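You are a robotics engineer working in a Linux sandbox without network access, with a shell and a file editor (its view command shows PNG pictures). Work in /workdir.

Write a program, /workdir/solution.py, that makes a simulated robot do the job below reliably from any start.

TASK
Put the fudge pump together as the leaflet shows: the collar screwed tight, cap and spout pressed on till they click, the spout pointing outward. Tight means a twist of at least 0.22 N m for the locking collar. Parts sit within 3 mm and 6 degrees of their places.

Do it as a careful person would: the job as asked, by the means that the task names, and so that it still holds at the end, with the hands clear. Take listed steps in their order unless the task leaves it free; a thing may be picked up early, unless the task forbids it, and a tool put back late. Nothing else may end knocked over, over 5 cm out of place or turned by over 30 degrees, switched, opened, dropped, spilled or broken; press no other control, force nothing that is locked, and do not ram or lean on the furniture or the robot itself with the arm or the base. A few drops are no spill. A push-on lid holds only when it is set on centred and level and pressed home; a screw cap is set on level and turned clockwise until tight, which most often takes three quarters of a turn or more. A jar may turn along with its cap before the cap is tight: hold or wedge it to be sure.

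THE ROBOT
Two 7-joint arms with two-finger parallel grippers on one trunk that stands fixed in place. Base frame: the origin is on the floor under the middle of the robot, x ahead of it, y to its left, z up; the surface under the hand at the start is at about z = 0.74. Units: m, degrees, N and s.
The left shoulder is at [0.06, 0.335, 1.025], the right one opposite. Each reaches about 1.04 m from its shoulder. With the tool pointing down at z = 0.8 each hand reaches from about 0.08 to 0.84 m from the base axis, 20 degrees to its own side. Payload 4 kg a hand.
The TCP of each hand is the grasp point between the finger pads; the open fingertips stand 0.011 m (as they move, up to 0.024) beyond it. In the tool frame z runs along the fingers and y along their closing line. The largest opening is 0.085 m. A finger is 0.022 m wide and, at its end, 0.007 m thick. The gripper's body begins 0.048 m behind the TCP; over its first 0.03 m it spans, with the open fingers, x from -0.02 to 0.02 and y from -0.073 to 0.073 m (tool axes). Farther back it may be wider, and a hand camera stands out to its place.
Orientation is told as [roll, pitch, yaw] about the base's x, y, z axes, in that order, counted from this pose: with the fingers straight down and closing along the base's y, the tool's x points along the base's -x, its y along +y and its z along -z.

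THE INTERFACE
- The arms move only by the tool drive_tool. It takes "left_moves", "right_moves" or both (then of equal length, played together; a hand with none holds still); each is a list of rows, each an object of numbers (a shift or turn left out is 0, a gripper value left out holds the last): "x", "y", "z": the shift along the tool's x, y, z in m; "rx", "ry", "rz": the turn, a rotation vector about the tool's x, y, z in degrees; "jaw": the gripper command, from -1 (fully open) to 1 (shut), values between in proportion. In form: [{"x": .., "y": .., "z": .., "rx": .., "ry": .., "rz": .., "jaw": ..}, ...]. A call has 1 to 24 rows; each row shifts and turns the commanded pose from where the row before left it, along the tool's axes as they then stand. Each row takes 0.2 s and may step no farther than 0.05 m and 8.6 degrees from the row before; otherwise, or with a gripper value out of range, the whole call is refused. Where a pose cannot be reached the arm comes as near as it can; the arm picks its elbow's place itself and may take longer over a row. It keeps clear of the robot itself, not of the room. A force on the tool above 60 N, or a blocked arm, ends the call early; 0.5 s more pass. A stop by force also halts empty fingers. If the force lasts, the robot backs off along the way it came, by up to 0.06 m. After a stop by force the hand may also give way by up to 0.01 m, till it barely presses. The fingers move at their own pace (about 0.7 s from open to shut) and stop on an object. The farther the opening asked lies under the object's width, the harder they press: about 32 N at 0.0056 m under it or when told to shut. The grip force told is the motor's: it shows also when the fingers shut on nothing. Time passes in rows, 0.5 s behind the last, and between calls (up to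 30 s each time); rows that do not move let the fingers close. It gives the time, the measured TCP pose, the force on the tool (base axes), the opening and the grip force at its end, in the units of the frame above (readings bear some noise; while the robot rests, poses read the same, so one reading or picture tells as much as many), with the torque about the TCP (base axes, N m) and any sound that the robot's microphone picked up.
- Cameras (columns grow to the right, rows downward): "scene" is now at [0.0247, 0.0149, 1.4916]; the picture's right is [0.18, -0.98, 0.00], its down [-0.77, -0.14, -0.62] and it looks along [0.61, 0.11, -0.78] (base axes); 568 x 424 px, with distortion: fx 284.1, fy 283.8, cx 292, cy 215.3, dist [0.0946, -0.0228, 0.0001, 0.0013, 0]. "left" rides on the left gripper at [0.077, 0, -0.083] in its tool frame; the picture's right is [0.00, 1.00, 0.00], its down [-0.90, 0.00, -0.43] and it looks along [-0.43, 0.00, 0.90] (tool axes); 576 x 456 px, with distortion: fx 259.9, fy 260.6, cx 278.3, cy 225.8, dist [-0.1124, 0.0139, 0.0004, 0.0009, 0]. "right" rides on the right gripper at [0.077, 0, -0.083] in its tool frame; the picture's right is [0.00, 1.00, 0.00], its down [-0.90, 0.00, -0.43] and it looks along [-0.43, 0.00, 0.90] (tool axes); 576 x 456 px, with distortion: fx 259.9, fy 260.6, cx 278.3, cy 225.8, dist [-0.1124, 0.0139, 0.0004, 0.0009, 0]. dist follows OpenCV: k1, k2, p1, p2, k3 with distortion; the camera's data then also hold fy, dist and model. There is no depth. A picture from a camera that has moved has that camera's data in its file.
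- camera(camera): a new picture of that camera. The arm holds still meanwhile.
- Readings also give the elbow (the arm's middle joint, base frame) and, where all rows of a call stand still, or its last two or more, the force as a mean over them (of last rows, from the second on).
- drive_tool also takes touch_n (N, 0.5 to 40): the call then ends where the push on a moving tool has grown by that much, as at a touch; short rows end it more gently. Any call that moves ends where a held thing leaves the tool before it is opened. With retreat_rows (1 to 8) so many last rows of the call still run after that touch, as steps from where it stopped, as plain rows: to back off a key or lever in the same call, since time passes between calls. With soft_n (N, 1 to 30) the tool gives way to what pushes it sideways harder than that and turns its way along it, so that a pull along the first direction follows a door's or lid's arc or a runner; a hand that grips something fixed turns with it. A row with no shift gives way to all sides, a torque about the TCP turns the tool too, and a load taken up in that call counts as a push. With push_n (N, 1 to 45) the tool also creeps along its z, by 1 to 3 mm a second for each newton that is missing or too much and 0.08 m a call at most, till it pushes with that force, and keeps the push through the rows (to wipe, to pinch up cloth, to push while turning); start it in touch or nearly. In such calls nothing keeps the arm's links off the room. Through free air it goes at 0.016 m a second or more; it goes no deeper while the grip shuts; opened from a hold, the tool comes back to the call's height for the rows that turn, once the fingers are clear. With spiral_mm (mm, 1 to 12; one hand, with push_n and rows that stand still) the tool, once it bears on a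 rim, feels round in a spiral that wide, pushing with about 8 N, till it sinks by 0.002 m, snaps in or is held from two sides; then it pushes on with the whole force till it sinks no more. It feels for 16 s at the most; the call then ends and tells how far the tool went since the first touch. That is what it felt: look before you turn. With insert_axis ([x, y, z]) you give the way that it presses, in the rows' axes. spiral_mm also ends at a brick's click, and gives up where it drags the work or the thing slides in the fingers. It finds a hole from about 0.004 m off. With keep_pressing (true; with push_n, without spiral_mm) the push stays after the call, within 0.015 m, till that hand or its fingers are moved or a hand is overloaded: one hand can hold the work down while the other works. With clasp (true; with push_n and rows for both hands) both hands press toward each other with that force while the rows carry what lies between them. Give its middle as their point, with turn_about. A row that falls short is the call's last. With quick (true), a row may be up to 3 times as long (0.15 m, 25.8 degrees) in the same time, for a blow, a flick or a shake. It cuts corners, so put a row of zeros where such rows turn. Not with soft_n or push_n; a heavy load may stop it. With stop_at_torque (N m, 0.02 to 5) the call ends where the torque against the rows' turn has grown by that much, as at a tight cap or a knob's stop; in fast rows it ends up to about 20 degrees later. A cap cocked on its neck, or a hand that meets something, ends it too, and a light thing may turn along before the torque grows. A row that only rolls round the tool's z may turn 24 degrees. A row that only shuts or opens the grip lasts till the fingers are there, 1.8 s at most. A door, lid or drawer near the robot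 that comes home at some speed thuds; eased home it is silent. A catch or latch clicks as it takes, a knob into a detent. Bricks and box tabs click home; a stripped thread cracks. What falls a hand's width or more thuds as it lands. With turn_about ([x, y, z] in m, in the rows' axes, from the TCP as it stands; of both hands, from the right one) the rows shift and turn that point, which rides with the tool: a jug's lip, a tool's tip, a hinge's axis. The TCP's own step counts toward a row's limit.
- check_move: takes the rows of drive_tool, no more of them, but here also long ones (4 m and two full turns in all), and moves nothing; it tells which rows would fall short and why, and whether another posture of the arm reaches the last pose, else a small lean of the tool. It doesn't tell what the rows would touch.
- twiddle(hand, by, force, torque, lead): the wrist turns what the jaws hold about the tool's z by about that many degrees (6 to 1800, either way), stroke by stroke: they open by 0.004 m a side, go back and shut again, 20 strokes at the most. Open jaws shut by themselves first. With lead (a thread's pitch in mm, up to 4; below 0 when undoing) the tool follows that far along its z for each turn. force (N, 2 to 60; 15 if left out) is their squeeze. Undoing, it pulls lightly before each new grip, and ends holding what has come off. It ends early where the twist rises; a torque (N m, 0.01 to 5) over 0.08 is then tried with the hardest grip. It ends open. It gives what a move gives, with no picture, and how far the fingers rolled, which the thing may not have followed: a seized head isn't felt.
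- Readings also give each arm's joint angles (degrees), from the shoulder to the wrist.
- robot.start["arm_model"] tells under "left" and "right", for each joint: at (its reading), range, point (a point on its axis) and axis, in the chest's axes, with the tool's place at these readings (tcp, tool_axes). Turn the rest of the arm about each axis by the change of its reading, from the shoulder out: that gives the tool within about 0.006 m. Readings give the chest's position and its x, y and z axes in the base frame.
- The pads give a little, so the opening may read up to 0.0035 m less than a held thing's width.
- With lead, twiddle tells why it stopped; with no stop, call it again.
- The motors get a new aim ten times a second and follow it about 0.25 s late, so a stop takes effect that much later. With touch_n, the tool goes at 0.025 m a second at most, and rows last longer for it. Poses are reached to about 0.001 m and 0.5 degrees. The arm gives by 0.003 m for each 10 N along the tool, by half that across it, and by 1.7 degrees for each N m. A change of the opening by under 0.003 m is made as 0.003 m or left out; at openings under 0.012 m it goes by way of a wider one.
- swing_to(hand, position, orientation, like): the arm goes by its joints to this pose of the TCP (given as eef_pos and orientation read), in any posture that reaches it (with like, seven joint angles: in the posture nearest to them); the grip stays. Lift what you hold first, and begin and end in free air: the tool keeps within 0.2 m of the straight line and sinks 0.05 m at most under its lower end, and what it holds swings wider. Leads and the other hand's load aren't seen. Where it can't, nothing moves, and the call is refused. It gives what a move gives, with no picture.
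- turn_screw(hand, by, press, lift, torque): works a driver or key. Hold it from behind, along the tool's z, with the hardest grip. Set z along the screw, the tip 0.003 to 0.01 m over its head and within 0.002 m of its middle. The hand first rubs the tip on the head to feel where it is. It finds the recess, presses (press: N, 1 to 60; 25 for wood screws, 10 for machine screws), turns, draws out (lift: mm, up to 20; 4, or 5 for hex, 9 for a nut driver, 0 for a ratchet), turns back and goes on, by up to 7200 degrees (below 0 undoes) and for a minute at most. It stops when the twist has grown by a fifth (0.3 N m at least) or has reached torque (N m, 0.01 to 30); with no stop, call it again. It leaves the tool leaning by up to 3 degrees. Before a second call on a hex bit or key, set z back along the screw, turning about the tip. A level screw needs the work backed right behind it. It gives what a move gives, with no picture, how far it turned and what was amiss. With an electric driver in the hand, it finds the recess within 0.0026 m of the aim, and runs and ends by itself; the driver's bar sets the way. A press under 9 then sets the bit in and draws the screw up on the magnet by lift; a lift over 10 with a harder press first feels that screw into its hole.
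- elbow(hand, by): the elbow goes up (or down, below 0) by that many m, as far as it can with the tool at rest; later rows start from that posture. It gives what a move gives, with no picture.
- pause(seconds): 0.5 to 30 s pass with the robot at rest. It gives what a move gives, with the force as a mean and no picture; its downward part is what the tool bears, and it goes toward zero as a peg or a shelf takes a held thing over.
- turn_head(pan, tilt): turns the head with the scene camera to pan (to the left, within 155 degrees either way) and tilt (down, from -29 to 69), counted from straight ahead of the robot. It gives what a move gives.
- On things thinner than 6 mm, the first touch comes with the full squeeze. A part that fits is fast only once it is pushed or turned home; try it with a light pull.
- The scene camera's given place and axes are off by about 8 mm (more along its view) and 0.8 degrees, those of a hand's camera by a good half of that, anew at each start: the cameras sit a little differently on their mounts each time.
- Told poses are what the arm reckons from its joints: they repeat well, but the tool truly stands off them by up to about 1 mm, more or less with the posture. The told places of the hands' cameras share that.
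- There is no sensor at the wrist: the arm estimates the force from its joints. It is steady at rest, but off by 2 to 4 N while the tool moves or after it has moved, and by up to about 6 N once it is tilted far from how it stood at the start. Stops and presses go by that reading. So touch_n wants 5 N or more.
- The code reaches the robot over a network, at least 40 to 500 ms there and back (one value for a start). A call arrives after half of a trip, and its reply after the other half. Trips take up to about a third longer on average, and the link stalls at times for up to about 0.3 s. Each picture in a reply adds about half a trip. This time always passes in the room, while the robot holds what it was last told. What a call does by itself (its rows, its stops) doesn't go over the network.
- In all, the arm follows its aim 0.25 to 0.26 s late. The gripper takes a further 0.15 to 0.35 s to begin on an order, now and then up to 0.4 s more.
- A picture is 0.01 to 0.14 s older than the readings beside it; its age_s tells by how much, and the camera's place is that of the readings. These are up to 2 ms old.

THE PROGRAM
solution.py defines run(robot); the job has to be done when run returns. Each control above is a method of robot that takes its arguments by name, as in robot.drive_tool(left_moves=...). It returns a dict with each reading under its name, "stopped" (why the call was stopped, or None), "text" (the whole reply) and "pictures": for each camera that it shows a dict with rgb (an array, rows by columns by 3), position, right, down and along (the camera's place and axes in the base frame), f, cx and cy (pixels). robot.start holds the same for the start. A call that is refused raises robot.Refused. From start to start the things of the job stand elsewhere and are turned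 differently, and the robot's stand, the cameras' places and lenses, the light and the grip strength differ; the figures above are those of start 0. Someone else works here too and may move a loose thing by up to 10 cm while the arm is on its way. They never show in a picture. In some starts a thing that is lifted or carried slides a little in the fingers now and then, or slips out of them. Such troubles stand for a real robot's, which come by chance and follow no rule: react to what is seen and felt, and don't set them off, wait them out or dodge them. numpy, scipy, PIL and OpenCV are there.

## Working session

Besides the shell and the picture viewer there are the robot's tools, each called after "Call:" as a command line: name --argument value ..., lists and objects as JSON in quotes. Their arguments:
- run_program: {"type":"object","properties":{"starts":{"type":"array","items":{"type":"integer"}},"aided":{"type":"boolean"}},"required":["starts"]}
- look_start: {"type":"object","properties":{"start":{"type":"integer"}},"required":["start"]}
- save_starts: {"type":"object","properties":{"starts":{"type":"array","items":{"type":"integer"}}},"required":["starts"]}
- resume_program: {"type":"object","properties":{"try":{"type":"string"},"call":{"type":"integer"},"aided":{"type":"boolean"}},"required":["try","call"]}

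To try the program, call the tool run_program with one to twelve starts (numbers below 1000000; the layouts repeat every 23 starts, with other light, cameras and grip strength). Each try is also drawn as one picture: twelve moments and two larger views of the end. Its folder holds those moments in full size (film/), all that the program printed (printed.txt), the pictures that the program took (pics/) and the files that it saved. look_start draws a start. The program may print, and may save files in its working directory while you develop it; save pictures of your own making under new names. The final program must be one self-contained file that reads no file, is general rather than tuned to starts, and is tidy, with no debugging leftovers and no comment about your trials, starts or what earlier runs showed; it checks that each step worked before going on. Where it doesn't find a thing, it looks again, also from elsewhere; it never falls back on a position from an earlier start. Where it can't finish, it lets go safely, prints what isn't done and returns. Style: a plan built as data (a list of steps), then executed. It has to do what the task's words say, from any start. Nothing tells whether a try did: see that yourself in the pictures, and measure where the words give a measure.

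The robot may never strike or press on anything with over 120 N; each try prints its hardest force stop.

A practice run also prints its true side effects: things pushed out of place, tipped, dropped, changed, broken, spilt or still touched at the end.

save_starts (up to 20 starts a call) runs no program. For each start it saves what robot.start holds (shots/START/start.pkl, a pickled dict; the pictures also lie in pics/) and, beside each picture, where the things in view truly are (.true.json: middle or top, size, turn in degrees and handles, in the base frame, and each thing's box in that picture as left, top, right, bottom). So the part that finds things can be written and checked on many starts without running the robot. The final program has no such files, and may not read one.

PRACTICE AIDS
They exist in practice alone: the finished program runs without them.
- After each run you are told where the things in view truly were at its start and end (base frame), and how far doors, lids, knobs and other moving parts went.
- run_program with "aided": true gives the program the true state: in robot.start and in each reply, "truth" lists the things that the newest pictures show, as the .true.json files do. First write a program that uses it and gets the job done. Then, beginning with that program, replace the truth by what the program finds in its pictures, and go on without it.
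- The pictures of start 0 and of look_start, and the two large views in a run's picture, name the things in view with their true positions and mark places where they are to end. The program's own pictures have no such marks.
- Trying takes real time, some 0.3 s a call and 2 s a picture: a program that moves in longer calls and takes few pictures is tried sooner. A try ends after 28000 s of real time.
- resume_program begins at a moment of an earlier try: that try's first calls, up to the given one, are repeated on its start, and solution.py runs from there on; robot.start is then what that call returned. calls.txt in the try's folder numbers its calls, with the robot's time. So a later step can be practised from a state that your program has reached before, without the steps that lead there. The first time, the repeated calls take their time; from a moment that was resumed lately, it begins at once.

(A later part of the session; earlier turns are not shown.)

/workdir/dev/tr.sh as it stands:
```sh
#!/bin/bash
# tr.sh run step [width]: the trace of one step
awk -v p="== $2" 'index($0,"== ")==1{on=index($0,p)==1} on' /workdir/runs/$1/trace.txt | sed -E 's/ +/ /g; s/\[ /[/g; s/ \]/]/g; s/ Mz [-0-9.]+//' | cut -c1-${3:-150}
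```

```bash
cd /workdir; cat runs/030_start3001/printed.txt | cut -c1-120; dev/tr.sh 030_start3001 "put the spring" 170 | grep -v " picture" | awk '!/ swing/ || /stopped/' | head -90
```

```text
put the spring in: something has been moved
put the spring in: the hand was stopped on its way
put the spring in: the arm was stopped on its way: stopped (right): the held thing left the tool
put the spring in: the fingers did not shut on the spring as they should
put the spring in: the arm was stopped on its way: stopped (right): the held thing left the tool
put the spring in: the spring is not to be seen
Not done: put the spring in; put the plunger in; make room round the pump; put the cover on; screw the collar on tight; 
== put the spring in 185
 searched spring 3v 0.04 score 0.58 err [0.7 0.2 0.] tilt 0.0/0 0.4s
 searched spring 3v 0.28 score 0.58 err [0.7 0.2 0.] tilt 0.0/0 0.4s
 refit spring err [0.2 0.3 -0.1] tilt 0.0/0 
 picking spring aside=False left cost 1.2 swivel 0 w 33.1 lean 35 bearing -114 2.1s
 203 t350 l drive 1 jaw [407. 148.6 1009.6] F [0.8 -0.5 -0.5] w 45.1 
 gone spring 
 SETBACK something has been moved
 215 t378 l drive 1 jaw [439.8 130.3 894.7] F [0. 0.7 -0.1] w 85.1 
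 searched spring 3v 0.04 score 0.00 None 0.0s
 searched spring 3v 0.28 score 0.53 err [1. -0.4 0.] tilt 0.0/0 0.4s
 refit spring err [0.5 -0. -0.] tilt 0.0/0 
 searched spring 3v 0.04 score 0.61 err [-0. -0.2 0.] tilt 0.0/0 0.8s
 searched spring 3v 0.28 score 0.61 err [-0. -0.2 0.] tilt 0.0/0 0.8s
 refit spring err [0. -0. -0.1] tilt 0.0/0 
 picking spring aside=False left cost 1.2 swivel 0 w 33.1 lean 35 bearing -76 3.2s
 239 t413 l drive 1 jaw [492.5 179. 1010.1] F [0.6 0.3 0.] w 45.1 
 refit spring err [-0.6 -0.5 -0.1] tilt 0.0/0 
 247 t429 l drive 2 {'touch_n': 10} [498.4 195.8 815.1] F [-0.3 0.9 -1.1] w 45.1 
 249 t432 l drive 1 {'touch_n': 10} [498.2 194.6 815.2] F [0.7 -0.2 -0.7] w 45.1 
 251 t435 l drive 5 {'touch_n': 8} [501.9 181.1 795.5] F [-0.6 -0.1 -0.9] w 45.1 
 253 t437 l drive 1 jaw [501.9 181.4 795.9] F [-0.8 0.1 -0.6] w 32.9 
 255 t440 l drive 3 [501.6 181.4 825.1] F [0.2 0.4 -0.4] w 32.9 
 sight_load spring err [-142.6 162.5 -133.1] tilt 0.0/0 like 0.00 held [-26.3 -0. 49.9] 35.0 
 263 t452 l drive 4 [648.7 -20.4 924.1] F [1. -0.8 1.1] w 0.0 stopped in row 3 (left): the held thing left the tool thud 
 SETBACK the hand was stopped on its way
 266 t455 l drive 1 jaw [648.4 -20.1 924.] F [0.7 -0.6 0.5] w 11.9 
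 268 t458 l drive 5 [646.6 5.9 961.4] F [1.2 -0.8 -1.3] w 11.9 
 sight_seat spring score 0.21 None 
 searched spring 3v 0.04 score 0.26 err [15.9 -53.9 11.5] tilt 69.8/90 0.4s
 searched spring 3v 0.28 score 0.50 err [0.4 -0.4 -0.2] tilt 90.0/90 1.2s
 refit spring err [-2.4 2.7 -9.5] tilt 96.5/90 
 searched spring 3v 0.04 score 0.54 err [3.1 8.2 -0.2] tilt 90.0/90 0.3s
 searched spring 3v 0.28 score 0.54 err [3.1 8.2 -0.2] tilt 90.0/90 0.9s
 refit spring err [2.8 8. -4.5] tilt 85.4/90 
 picking spring aside=True left cost 7.6 swivel 0 w 33.1 lean 45 bearing 91 2.6s
 305 t523 l drive 1 jaw [360.1 468.7 1020.2] F [-0.8 -0.7 -0.7] w 44.8 
 refit spring err [1.1 1.4 0.3] tilt 87.8/90 
 316 t547 l drive 2 {'touch_n': 10} [626.8 82.2 792.6] F [1.5 0.1 -0.2] w 44.8 
 318 t550 l drive 6 {'touch_n': 8} [628.4 65.2 773.3] F [1.6 -0.2 0.2] w 44.8 
 320 t553 l drive 1 jaw [628.6 65.5 774.] F [0.7 -1.8 1.7] w 32.9 
 322 t556 l drive 4 [628.5 65.8 804.] F [0.7 -1.4 -0.2] w 32.9 
 sight_load spring err [167.1 57.4 -46.7] tilt 87.8/1 like 0.07 held [-27. 0. 49.6] 44.7 
 330 t578 l drive 4 [466.6 -63.9 833.5] F [1.7 -0.7 0.5] w 32.5 
 332 t583 l drive 15 {'touch_n': 7} [466.9 -65.5 795.6] F [2.5 -0.9 -0.3] w 32.5 stopped in row 15 (left): TOUCH 
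 334 t586 l drive 1 jaw [466.8 -64.3 795.7] F [1.9 -0.5 0.4] w 45.5 
 336 t588 l drive 5 [466.9 -32.8 827.2] F [1.3 -0.5 0.4] w 45.5 
 searched spring 3v 0.04 score 0.62 err [0.2 -0.3 0.] tilt 0.0/0 0.4s
 searched spring 3v 0.28 score 0.62 err [0.2 -0.3 0.] tilt 0.0/0 1.1s
 refit spring err [-0.9 0. 0.] tilt 0.0/0 
 picking spring aside=False right cost 1.5 swivel 0 w 33.1 lean 35 bearing -81 2.4s
 355 t623 r drive 1 jaw [458.8 -167.4 1009.5] F [-0.7 2.1 1.8] w 45.1 
 refit spring err [-0.7 -1.7 -0.] tilt 0.0/0 
 362 t639 r drive 2 {'touch_n': 10} [462.6 -65.5 815.5] F [-0.3 0.8 0.5] w 45.1 
 364 t642 r drive 6 {'touch_n': 8} [465. -79.7 794.8] F [-0.4 1.3 1.1] w 45.1 
 366 t645 r drive 1 jaw [465. -78.9 794.9] F [-0.8 -0.1 0.8] w 33.3 
 368 t648 r drive 3 [464.9 -78.4 825.] F [-0.6 0.1 -1.5] w 33.3 
 372 t661 r swing [559.9 -65.7 976.7] F [-0.9 0.7 3.4] w 0.0 stopped (right): the held thing left the tool thud [30 24 7 94 -12 41 18]
 SETBACK the arm was stopped on its way: stopped (right): the held thing left the tool
 377 t669 r drive 1 jaw [514.4 -8.7 895.3] F [1.2 0.3 1.2] w 85.1 
 searched spring 3v 0.04 score 0.11 err [188.5 -12. -0.2] tilt 90.0/90 0.4s
 searched spring 3v 0.28 score 0.38 err [300.4 -39.3 -0.2] tilt 90.0/90 1.3s
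 395 t698 l drive 1 jaw [389. 160.4 930.1] F [-1.2 0.5 0.7] w 85.1 
 searched spring 12v 0.59 score 0.45 err [1.3 -0.2 -0.2] tilt 90.0/90 2.7s
 refit spring err [1.3 0.5 -1.1] tilt 86.1/90 
 searched spring 3v 0.04 score 0.45 err [14.6 1.1 8.] tilt 0.0/90 0.4s
 searched spring 3v 0.28 score 0.45 err [14.6 1.1 8.] tilt 0.0/90 1.0s
 refit spring err [14.9 1.2 8.] tilt 0.0/90 
 picking spring aside=False right cost 1.3 swivel 0 w 33.1 lean 35 bearing 129 2.0s
 459 t789 r drive 1 jaw [416.2 -140.3 1010.] F [0.4 0.7 -1.4] w 45.1 
 refit spring err [14.4 1. 8.] tilt 0.0/90 
 466 t804 r drive 2 {'touch_n': 10} [408.6 -93.6 815.6] F [1.2 -2. 2.3] w 45.1 
 468 t807 r drive 6 {'touch_n': 8} [400.3 -81.8 795.4] F [0.2 -0.3 1.7] w 45.1 
 470 t810 r drive 1 jaw [400.5 -82.2 795.2] F [-1.7 -1.4 1.1] w 0.0 
 SETBACK the fingers did not shut on the spring as they should
 506 t867 r drive 1 jaw [381.7 -100. 929.7] F [0.2 -0.4 0.3] w 85.1 
 searched spring 12v 0.59 score 0.46 err [1.3 0.8 -0.2] tilt 90.0/90 2.9s
 refit spring err [-1. -0. -1.7] tilt 92.0/90 
 searched spring 3v 0.04 score 0.45 err [7.6 -0.6 -0.2] tilt 90.0/90 0.4s
 searched spring 3v 0.28 score 0.45 err [7.6 -0.6 -0.2] tilt 90.0/90 1.1s
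 refit spring err [3.4 1.2 -11.9] tilt 83.4/90 
 picking spring aside=True right cost 7.7 swivel -35 w 33.1 lean 82 bearing -166 2.5s
 542 t921 r drive 1 jaw [306.3 -5.5 930.1] F [0.9 0.4 2.1] w 45.1 
 refit spring err [4. 0.8 -10.6] tilt 83.3/90 
 549 t938 r drive 2 {'touch_n': 10} [347.1 -50.4 789.2] F [-0.3 -1.2 1.9] w 45.1 
 551 t941 r drive 5 {'touch_n': 8} [348.2 -50. 765.] F [-0.5 0.3 1.4] w 45.1 
 553 t944 r drive 1 jaw [348.4 -49.8 765.4] F [0.8 -0.1 1.6] w 33.3 
 555 t946 r drive 3 [348.1 -50.4 795.6] F [-0.1 1. -0.3] w 33.3 
 557 t950 r swing [351.9 -51.3 914.8] F [0.4 -0.1 0.2] w 0.0 stopped (right): the held thing left the tool thud [19 25 -35 106 19 53 130]
 SETBACK the arm was stopped on its way: stopped (right): the held thing left the tool
```

View /workdir/runs/030_start3001/film.png

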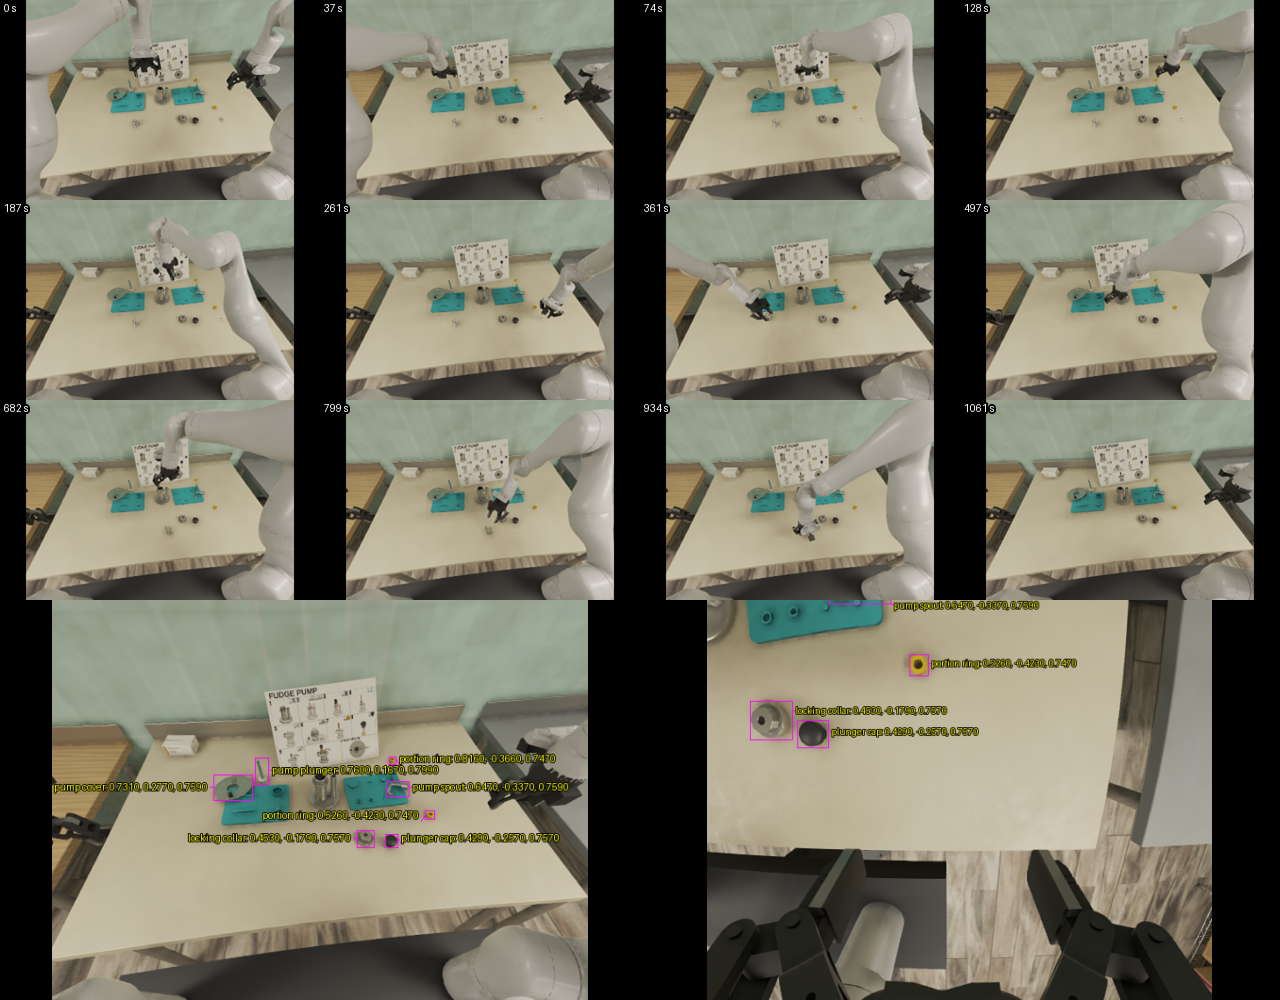

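```bash
cd /workdir && F='grep -v " picture"'; dev/tr.sh 030_start2996 "put the second ring" 150 | grep -v " picture" | awk '!/ swing/ || /stopped/' | grep -v "searched.*0.04\|^ above" | sed -n 8,75p
```

```text
 795 t1241 l drive 2 {'touch_n': 10} [579.1 -131.7 783.1] F [-2.2 -0.9 4.] w 37.5 
 797 t1243 l drive 1 {'touch_n': 10} [580.6 -131.3 782.4] F [-1.2 -0.8 4.8] w 37.5 
 799 t1245 l drive 1 {'touch_n': 10} [579.9 -131.5 782.9] F [-0.6 -0.6 4.3] w 37.5 
 801 t1248 l drive 6 {'touch_n': 8} [599.1 -131.9 766.7] F [0.4 -0.5 1.2] w 37.5 
 803 t1251 l drive 1 jaw [598.9 -131.8 766.7] F [0.3 -0.1 1.3] w 25.7 
 805 t1253 l drive 4 [599.2 -131.7 797.6] F [0.3 -0.3 1.1] w 25.7 
 807 t1257 l swing [608.8 -132.3 952.9] F [0.3 -2.2 6.6] w 0.0 stopped (left): the held thing left the tool thud [41 48 -28 80 85 58 -106]
 SETBACK the arm was stopped on its way: stopped (left): the held thing left the tool
 searched second ring 3v 0.28 score 0.71 err [0.8 0.9 -5.] tilt 0.0/154 0.3s
 refit second ring err [1.4 1.8 -5.] tilt 0.0/154 
 searched second ring 3v 0.28 score 0.72 err [0.6 1.3 -5.] tilt 0.0/154 0.4s
 refit second ring err [1.2 2. -4.9] tilt 0.0/154 
 picking second ring aside=False right cost 1.5 swivel 0 w 25.7 lean 35 bearing 65 4.9s
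 839 t1309 r drive 1 jaw [647.8 -163.1 1010.2] F [1.5 1.6 -1.1] w 37.5 
 refit second ring err [1.2 2. -4.9] tilt 0.0/154 
 847 t1323 r drive 2 {'touch_n': 10} [651.2 -178. 796.1] F [1.6 -0.6 1.3] w 37.5 
 849 t1325 r drive 1 {'touch_n': 10} [651.2 -179.5 795.] F [0.8 0.8 1.] w 37.5 
 851 t1327 r drive 1 {'touch_n': 10} [650.6 -177.9 797.] F [1.4 1. 0.8] w 37.5 
 853 t1329 r drive 1 {'touch_n': 10} [651.5 -178.2 795.3] F [0.6 0.4 0.6] w 37.5 
 855 t1332 r drive 5 {'touch_n': 8} [656.7 -165.5 775.] F [2.8 -0.6 1.7] w 37.5 
 857 t1334 r drive 1 jaw [656.6 -165.8 775.1] F [2.7 -0.6 1.6] w 25.9 
 859 t1337 r drive 4 [656.5 -165.7 805.3] F [0.4 0. -1.9] w 25.9 
 sight_load second ring err [-0.2 2.2 -7.3] tilt 0.5/153 like 0.42 held [-10.1 -0. 26.] 34.4 
 rod_offset [0.2 -0.2 0.] err [0.3 0.4 -0.] tilt 0.0/0 
 866 t1348 r drive 4 [702.2 43.8 966.3] F [1.9 -0.6 0.3] w 25.1 
 sight_load second ring err [0.1 2.7 -7.1] tilt 0.4/153 like 0.47 held [-10.2 -0. 26.1] 34.3 
 870 t1351 r drive 1 [702.9 42.6 961.2] F [0.1 0.7 0.7] w 25.1 
 872 t1353 r drive 1 [702.7 43.9 961.3] F [0.5 -0.1 0.3] w 25.1 
 874 t1355 r drive 1 [703. 42.4 961.2] F [0.6 0.2 0.2] w 25.1 
 876 t1357 r drive 1 [701.6 44. 961.7] F [1.3 -0.3 0.1] w 25.1 
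 878 t1360 r drive 16 {'touch_n': 7} [702.3 43.8 953.9] F [0.9 1.6 1.8] w 25.1 stopped in row 6 (right): TOUCH 
 880 t1368 r drive 2 {'push_n': 8, 'spiral_mm': 3, 'T': [(5.0, 0.861), (-91.0, 0.798)]} [703.2 46.7 943.6] F [0.4 1.7 2.1] w 25.1 stopped in row 2 (ri
 SETBACK the second ring stopped 24.5 mm short of its seat
 883 t1371 r drive 3 [703. 47.1 974.1] F [1.3 -1. -0.3] w 25.1 
 sight_load second ring err [2.4 0.6 -6.9] tilt 0.3/152 like 0.44 held [-10.3 -0. 26.1] 34.1 
 rod_offset [-0.8 0.4 0.] err [-0.4 -0.4 -0.] tilt 0.0/0 
 891 t1386 r drive 4 [696.1 47.5 967.5] F [1.2 0.2 -0.7] w 25.1 
 893 t1388 r drive 1 [697. 47.6 966.4] F [0.9 0. 0.1] w 25.1 
 sight_load second ring err [1.6 0.8 -7.] tilt 0.3/152 like 0.45 held [-10.4 -0. 26.2] 34.5 
 897 t1392 r drive 1 [696.3 48.5 961.5] F [2.4 0.5 0.1] w 25.1 
 899 t1396 r drive 16 {'touch_n': 7} [696.9 48. 953.8] F [3. 0.8 -0.9] w 25.1 stopped in row 7 (right): TOUCH 
 901 t1404 r drive 2 {'push_n': 8, 'spiral_mm': 3, 'T': [(5.0, 0.861), (-91.0, 0.798)]} [700.4 50.1 943.1] F [2.1 0.8 -0.4] w 25.1 stopped in row 2 (r
 SETBACK the second ring stopped 23.7 mm short of its seat
 904 t1408 r drive 3 [700.1 50.9 972.2] F [1.8 1.7 -1.4] w 25.1 
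 sight_load second ring err [-1.6 1.5 -7.6] tilt 0.3/153 like 0.48 held [-10.5 -0. 26.2] 34.4 
 913 t1427 r drive 4 [468. 37.4 808.2] F [1.8 0.7 1.5] w 25.1 
 915 t1432 r drive 15 {'touch_n': 7} [468.9 37.2 766.] F [-0.1 0.1 4.8] w 25.1 stopped in row 15 (right): TOUCH 
 917 t1434 r drive 1 [468.9 37.1 767.1] F [0.3 0.2 4.] w 25.1 
 919 t1437 r drive 1 jaw [469. 37.1 767.2] F [0.3 0.1 4.1] w 38.1 
 921 t1440 r drive 5 [490.9 24.3 805.6] F [0.1 0.1 0.8] w 38.1 
 931 t1459 l drive 1 jaw [379.1 15.5 895.3] F [0.1 0.2 2.4] w 85.3 
 searched second ring 3v 0.28 score 0.77 err [-0.5 -0.3 0.] tilt 0.0/180 0.6s
 refit second ring err [-0.7 -0.4 -0.1] tilt 0.0/180 
 picking second ring aside=False right cost 1.6 swivel 0 w 25.7 lean 35 bearing 89 3.0s
 943 t1477 r drive 1 jaw [360.3 -468.9 1020.3] F [1.5 -0.1 0.1] w 38.1 
 refit second ring err [-0.7 -0.2 -0.1] tilt 0.0/180 
 954 t1497 r drive 2 {'touch_n': 10} [471.4 11.6 786.9] F [0.6 0.3 1.6] w 38.1 
 956 t1499 r drive 1 {'touch_n': 10} [471.5 11.2 788.3] F [-0.1 0.9 1.] w 38.1 
 958 t1502 r drive 6 {'touch_n': 8} [471. 26.1 766.9] F [1.5 -0.1 2.1] w 38.1 
 960 t1504 r drive 1 jaw [471.2 25.8 767.4] F [1.1 -0.6 0.9] w 25.1 
 962 t1507 r drive 3 [470.5 25.4 796.9] F [1. 0.2 0.5] w 25.1 
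 sight_load second ring err [-0.7 -0.2 -0.7] tilt 0.3/180 like 0.55 held [-9.3 0. 27.2] 35.0 
 rod_offset [-0.1 0.1 0.] err [-0.7 0. 0.] tilt 0.0/0 
 969 t1520 r drive 4 [696. 45. 966.6] F [2.3 0.5 -0.7] w 25.1 
 sight_load second ring err [0.4 -0.2 -1.] tilt 0.2/180 like 0.53 held [-9.3 -0. 27.5] 35.0 
 973 t1523 r drive 1 [696.1 45. 961.5] F [0.3 1. 0.2] w 25.1 
 975 t1528 r drive 16 {'touch_n': 7} [696.5 44.9 919.3] F [0.5 -0.3 4.7] w 25.1 
 977 t1530 r drive 1 [696.2 44.9 919.3] F [1.8 0.1 2.3] w 25.1 
```

```bash
cd /workdir && dev/tr.sh 030_start2996 "press the spout" 150 | grep -v " picture" | awk '!/ swing/ || /stopped/' | grep -v "searched.*0.04\|drive [0-9] \[" | head -64; dev/tr.sh 030_start4 "put the plunger" 150 | grep -E "sight_seat|SETB|above"; dev/tr.sh 030_start4 "put the second ring" 150 | grep -E "refit|searched|picking|SETB|jaw" | head -12
```

```text
== press the spout on, pointing outward 1087
 1095 t1727 r drive 1 jaw [670.8 -306.1 895.7] F [1.8 0.8 0.7] w 85.3 
 searched spout 3v 0.28 score 0.43 err [0.7 0.2 0.6] tilt 101.0/101 yaw -0.3 0.8s
 refit spout err [0.7 0.3 -0.4] tilt 100.3/101 yaw 0.7 
 picking spout aside=False right cost 1.6 swivel 0 w 28.8 lean 82 bearing -144 1.7s
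 1108 t1748 r drive 1 jaw [556.5 -182.3 917.5] F [2.6 1. -1.4] w 41.3 
 refit spout err [0.7 0.4 0.1] tilt 100.3/101 yaw 0.7 
 1117 t1763 r drive 2 {'touch_n': 10} [696.5 -237.6 801.3] F [1.6 0. 1.3] w 41.3 
 1119 t1765 r drive 1 {'touch_n': 10} [697.7 -238.1 801.6] F [1.3 1.9 0.7] w 41.3 
 1121 t1768 r drive 5 {'touch_n': 8} [702.9 -233.8 778.8] F [0.8 -0.7 2.3] w 41.3 
 1125 t1772 r drive 1 jaw [703.6 -233.2 777.2] F [1.7 1.2 0.] w 28.9 
 SETBACK the spout has slipped out of the fingers
 1130 t1778 r drive 1 jaw [704.5 -233.5 825.5] F [0.5 1.7 -1.4] w 11.9 
 1138 t1795 r drive 1 jaw [688.4 -160.6 894.6] F [2.1 3.2 -0.6] w 85.3 
 searched spout 3v 0.28 score 0.45 err [0.1 -0.3 0.7] tilt 100.9/101 yaw 0.1 0.8s
 refit spout err [0. -0.4 0.7] tilt 102.0/101 yaw -0.3 
 searched spout 3v 0.28 score 0.44 err [-0.5 -0.6 -3.7] tilt 98.6/101 yaw 0.3 0.8s
 refit spout err [0.7 -2. -4.8] tilt 94.6/101 yaw 3.4 
 picking spout aside=False right cost 4.2 swivel 0 w 11.9 lean 90 bearing -140 1.0s
 1164 t1835 r drive 1 jaw [715.8 -294.3 969.4] F [2.6 2.1 -2.1] w 24.3 
 refit spout err [1.2 -1. -1.8] tilt 98.7/101 yaw 2.5 
 1171 t1850 r drive 2 {'touch_n': 10} [692.2 -245.2 801.3] F [1.8 1.9 1.1] w 24.3 
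 1173 t1852 r drive 1 {'touch_n': 10} [691.9 -244.1 800.1] F [2.4 2.3 1.4] w 24.3 
 1175 t1855 r drive 5 {'touch_n': 8} [695. -241.9 775.6] F [1.2 1.9 1.4] w 24.3 
 1177 t1858 r drive 1 jaw [695.1 -241.9 776.1] F [1.2 2.2 1.5] w 11.9 
 sight_load spout err [-0.9 5. -0.8] tilt 6.2/4 yaw 2.9 like 0.44 held [-35.8 0.1 26.7] 83.8 
 sight_load spout err [-0.5 4.4 -1.5] tilt 0.8/9 yaw 1.9 like 0.45 held [-35.8 0.1 26.9] 83.0 
 1200 t1899 r drive 6 {'touch_n': 7} [702.1 -17.4 894.4] F [-0.3 0.6 4.1] w 11.9 stopped in row 4 (right): TOUCH 
 above 10.0 
 1202 t1917 r drive 2 {'push_n': 8, 'spiral_mm': 3, 'T': [(5.0, 0.861), (-91.0, 0.798)]} [700. -17.1 893.2] F [0.2 4.5 8.5] w 11.9 
 above 8.8 
 SETBACK the spout stopped 8.8 mm short of its seat
 sight_load spout err [-1.4 5. -1.3] tilt 1.3/9 yaw 0.0 like 0.45 held [-35.1 0.1 27.] 81.5 
 sight_load spout err [-1.2 4.1 -0.7] tilt 0.7/10 yaw 0.8 like 0.47 held [-34.7 0. 26.8] 81.1 
 1225 t1943 r drive 6 {'touch_n': 7} [700.8 -16. 894.4] F [0. 0.9 3.7] w 11.9 stopped in row 4 (right): TOUCH 
 above 10.6 
 1227 t1962 r drive 2 {'push_n': 8, 'spiral_mm': 3, 'T': [(5.0, 0.861), (-91.0, 0.798)]} [699.3 -18.2 894.2] F [3.1 -2.1 10.1] w 11.9 
 above 10.1 
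 above 0.2 
 SETBACK the spout stopped 10.1 mm short of its seat
 1238 t1978 r swing [485.2 33.8 939.8] F [0. 1.3 2.6] w 0.0 stopped (right): the held thing left the tool [19 50 -6 61 -30 86 101]
 SETBACK the arm was stopped on its way: stopped (right): the held thing left the tool
 1244 t1990 r drive 1 jaw [441.3 -8.2 894.4] F [2.1 1.7 1.1] w 85.3 
 searched spout 3v 0.28 score 0.10 err [152.8 143.3 0.6] tilt 101.0/101 yaw -150.1 0.4s
 searched spout 12v 0.59 score 0.36 err [0.7 -0.1 0.1] tilt 101.8/101 yaw -0.6 3.2s
 refit spout err [0.5 -0.1 -0.3] tilt 102.0/101 yaw 0.2 
 searched spout 3v 0.28 score 0.38 err [1.3 1.4 -0.3] tilt 102.0/101 yaw -1.5 1.0s
 refit spout err [4.9 3.7 -0.7] tilt 101.0/101 yaw 0.6 
 picking spout aside=False right cost 2.3 swivel 0 w 28.8 lean 75 bearing 128 2.0s
 1326 t2110 r drive 1 jaw [531.5 -198.2 1009.5] F [1.8 1. -0.8] w 41.3 
 refit spout err [0.2 0.3 -1.2] tilt 100.5/101 yaw 0.3 
 1333 t2122 r drive 2 {'touch_n': 10} [530.2 -177. 791.5] F [0.7 2.7 0.3] w 41.3 
 1335 t2124 r drive 1 {'touch_n': 10} [528.7 -175.6 791.8] F [0.8 1.5 0.1] w 41.3 
 1337 t2126 r drive 1 {'touch_n': 10} [530.2 -175.8 792.9] F [0.6 1.3 -0.2] w 41.3 
 1339 t2128 r drive 1 {'touch_n': 10} [530.2 -176.8 791.9] F [0.3 1.5 -0.3] w 41.3 
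 1341 t2130 r drive 5 {'touch_n': 8} [536.4 -184. 770.2] F [1.4 1.6 0.] w 41.3 
 1345 t2135 r drive 1 jaw [536.5 -184. 770.2] F [0.9 2.1 0.6] w 29.2 
 sight_load spout err [0.5 -0.2 0.2] tilt 1.7/1 yaw -1.2 like 0.41 held [-15.5 -0. 21.4] 73.1 
 sight_load spout err [0.1 -0.1 -0.1] tilt 0.5/3 yaw 0.3 like 0.43 held [-15.4 -0. 21.4] 73.4 
 1372 t2171 r drive 7 {'touch_n': 7} [701.6 -11.8 866.] F [-0.5 0.4 3.3] w 28.9 stopped in row 7 (right): TOUCH 
 above -0.1 
 above -0.1 
 1374 t2173 r drive 1 jaw [701.2 -11.9 866.2] F [-0.7 -0.1 2.2] w 40.8 
 1383 t2190 r drive 1 jaw [687.3 -83. 895.] F [2.4 1.9 0.8] w 85.3 
 above -0.1 
 above -0.1 
 sight_seat plunger score 0.14 None 
 SETBACK the plunger is not seen in its place
 sight_seat plunger score 0.08 None 
 above -0.2 
 above -0.2 
 sight_seat plunger score 0.56 dz 0.8 yaw 0.0 err [0.6 1.1 0.6] tilt 0.0/0 
 searched second ring 3v 0.04 score 0.77 err [1.2 0. -0.5] tilt 0.0/0 0.5s
 searched second ring 3v 0.28 score 0.77 err [1.2 0. -0.5] tilt 0.0/0 0.8s
 refit second ring err [1.2 0. -0.5] tilt 0.0/0 
 picking second ring aside=False left cost 1.4 swivel 0 w 25.7 lean 35 bearing -117 5.0s
 944 t1547 l drive 1 jaw [393. -29.1 1010.1] F [0.2 0.2 0.] w 38.1 
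 refit second ring err [0.6 0.2 -0.6] tilt 0.0/0 
 956 t1569 l drive 1 jaw [451.3 24.7 766.5] F [0.3 0.4 2.2] w 0.0 
 SETBACK the fingers did not shut on the second ring as they should
 959 t1573 l drive 1 jaw [451.3 24.7 766.5] F [0.2 0.4 2.2] w 12.0 
 966 t1590 l drive 1 jaw [402.8 159.6 998.4] F [-0.5 -1.2 -0.5] w 85.2 
 996 t1633 r drive 1 jaw [403.3 -99.6 998.6] F [1.8 -1.1 -0.2] w 85.2 
 searched second ring 12v 0.59 score 0.54 err [1.3 -0.1 0.] tilt 0.0/0 1.3s
```

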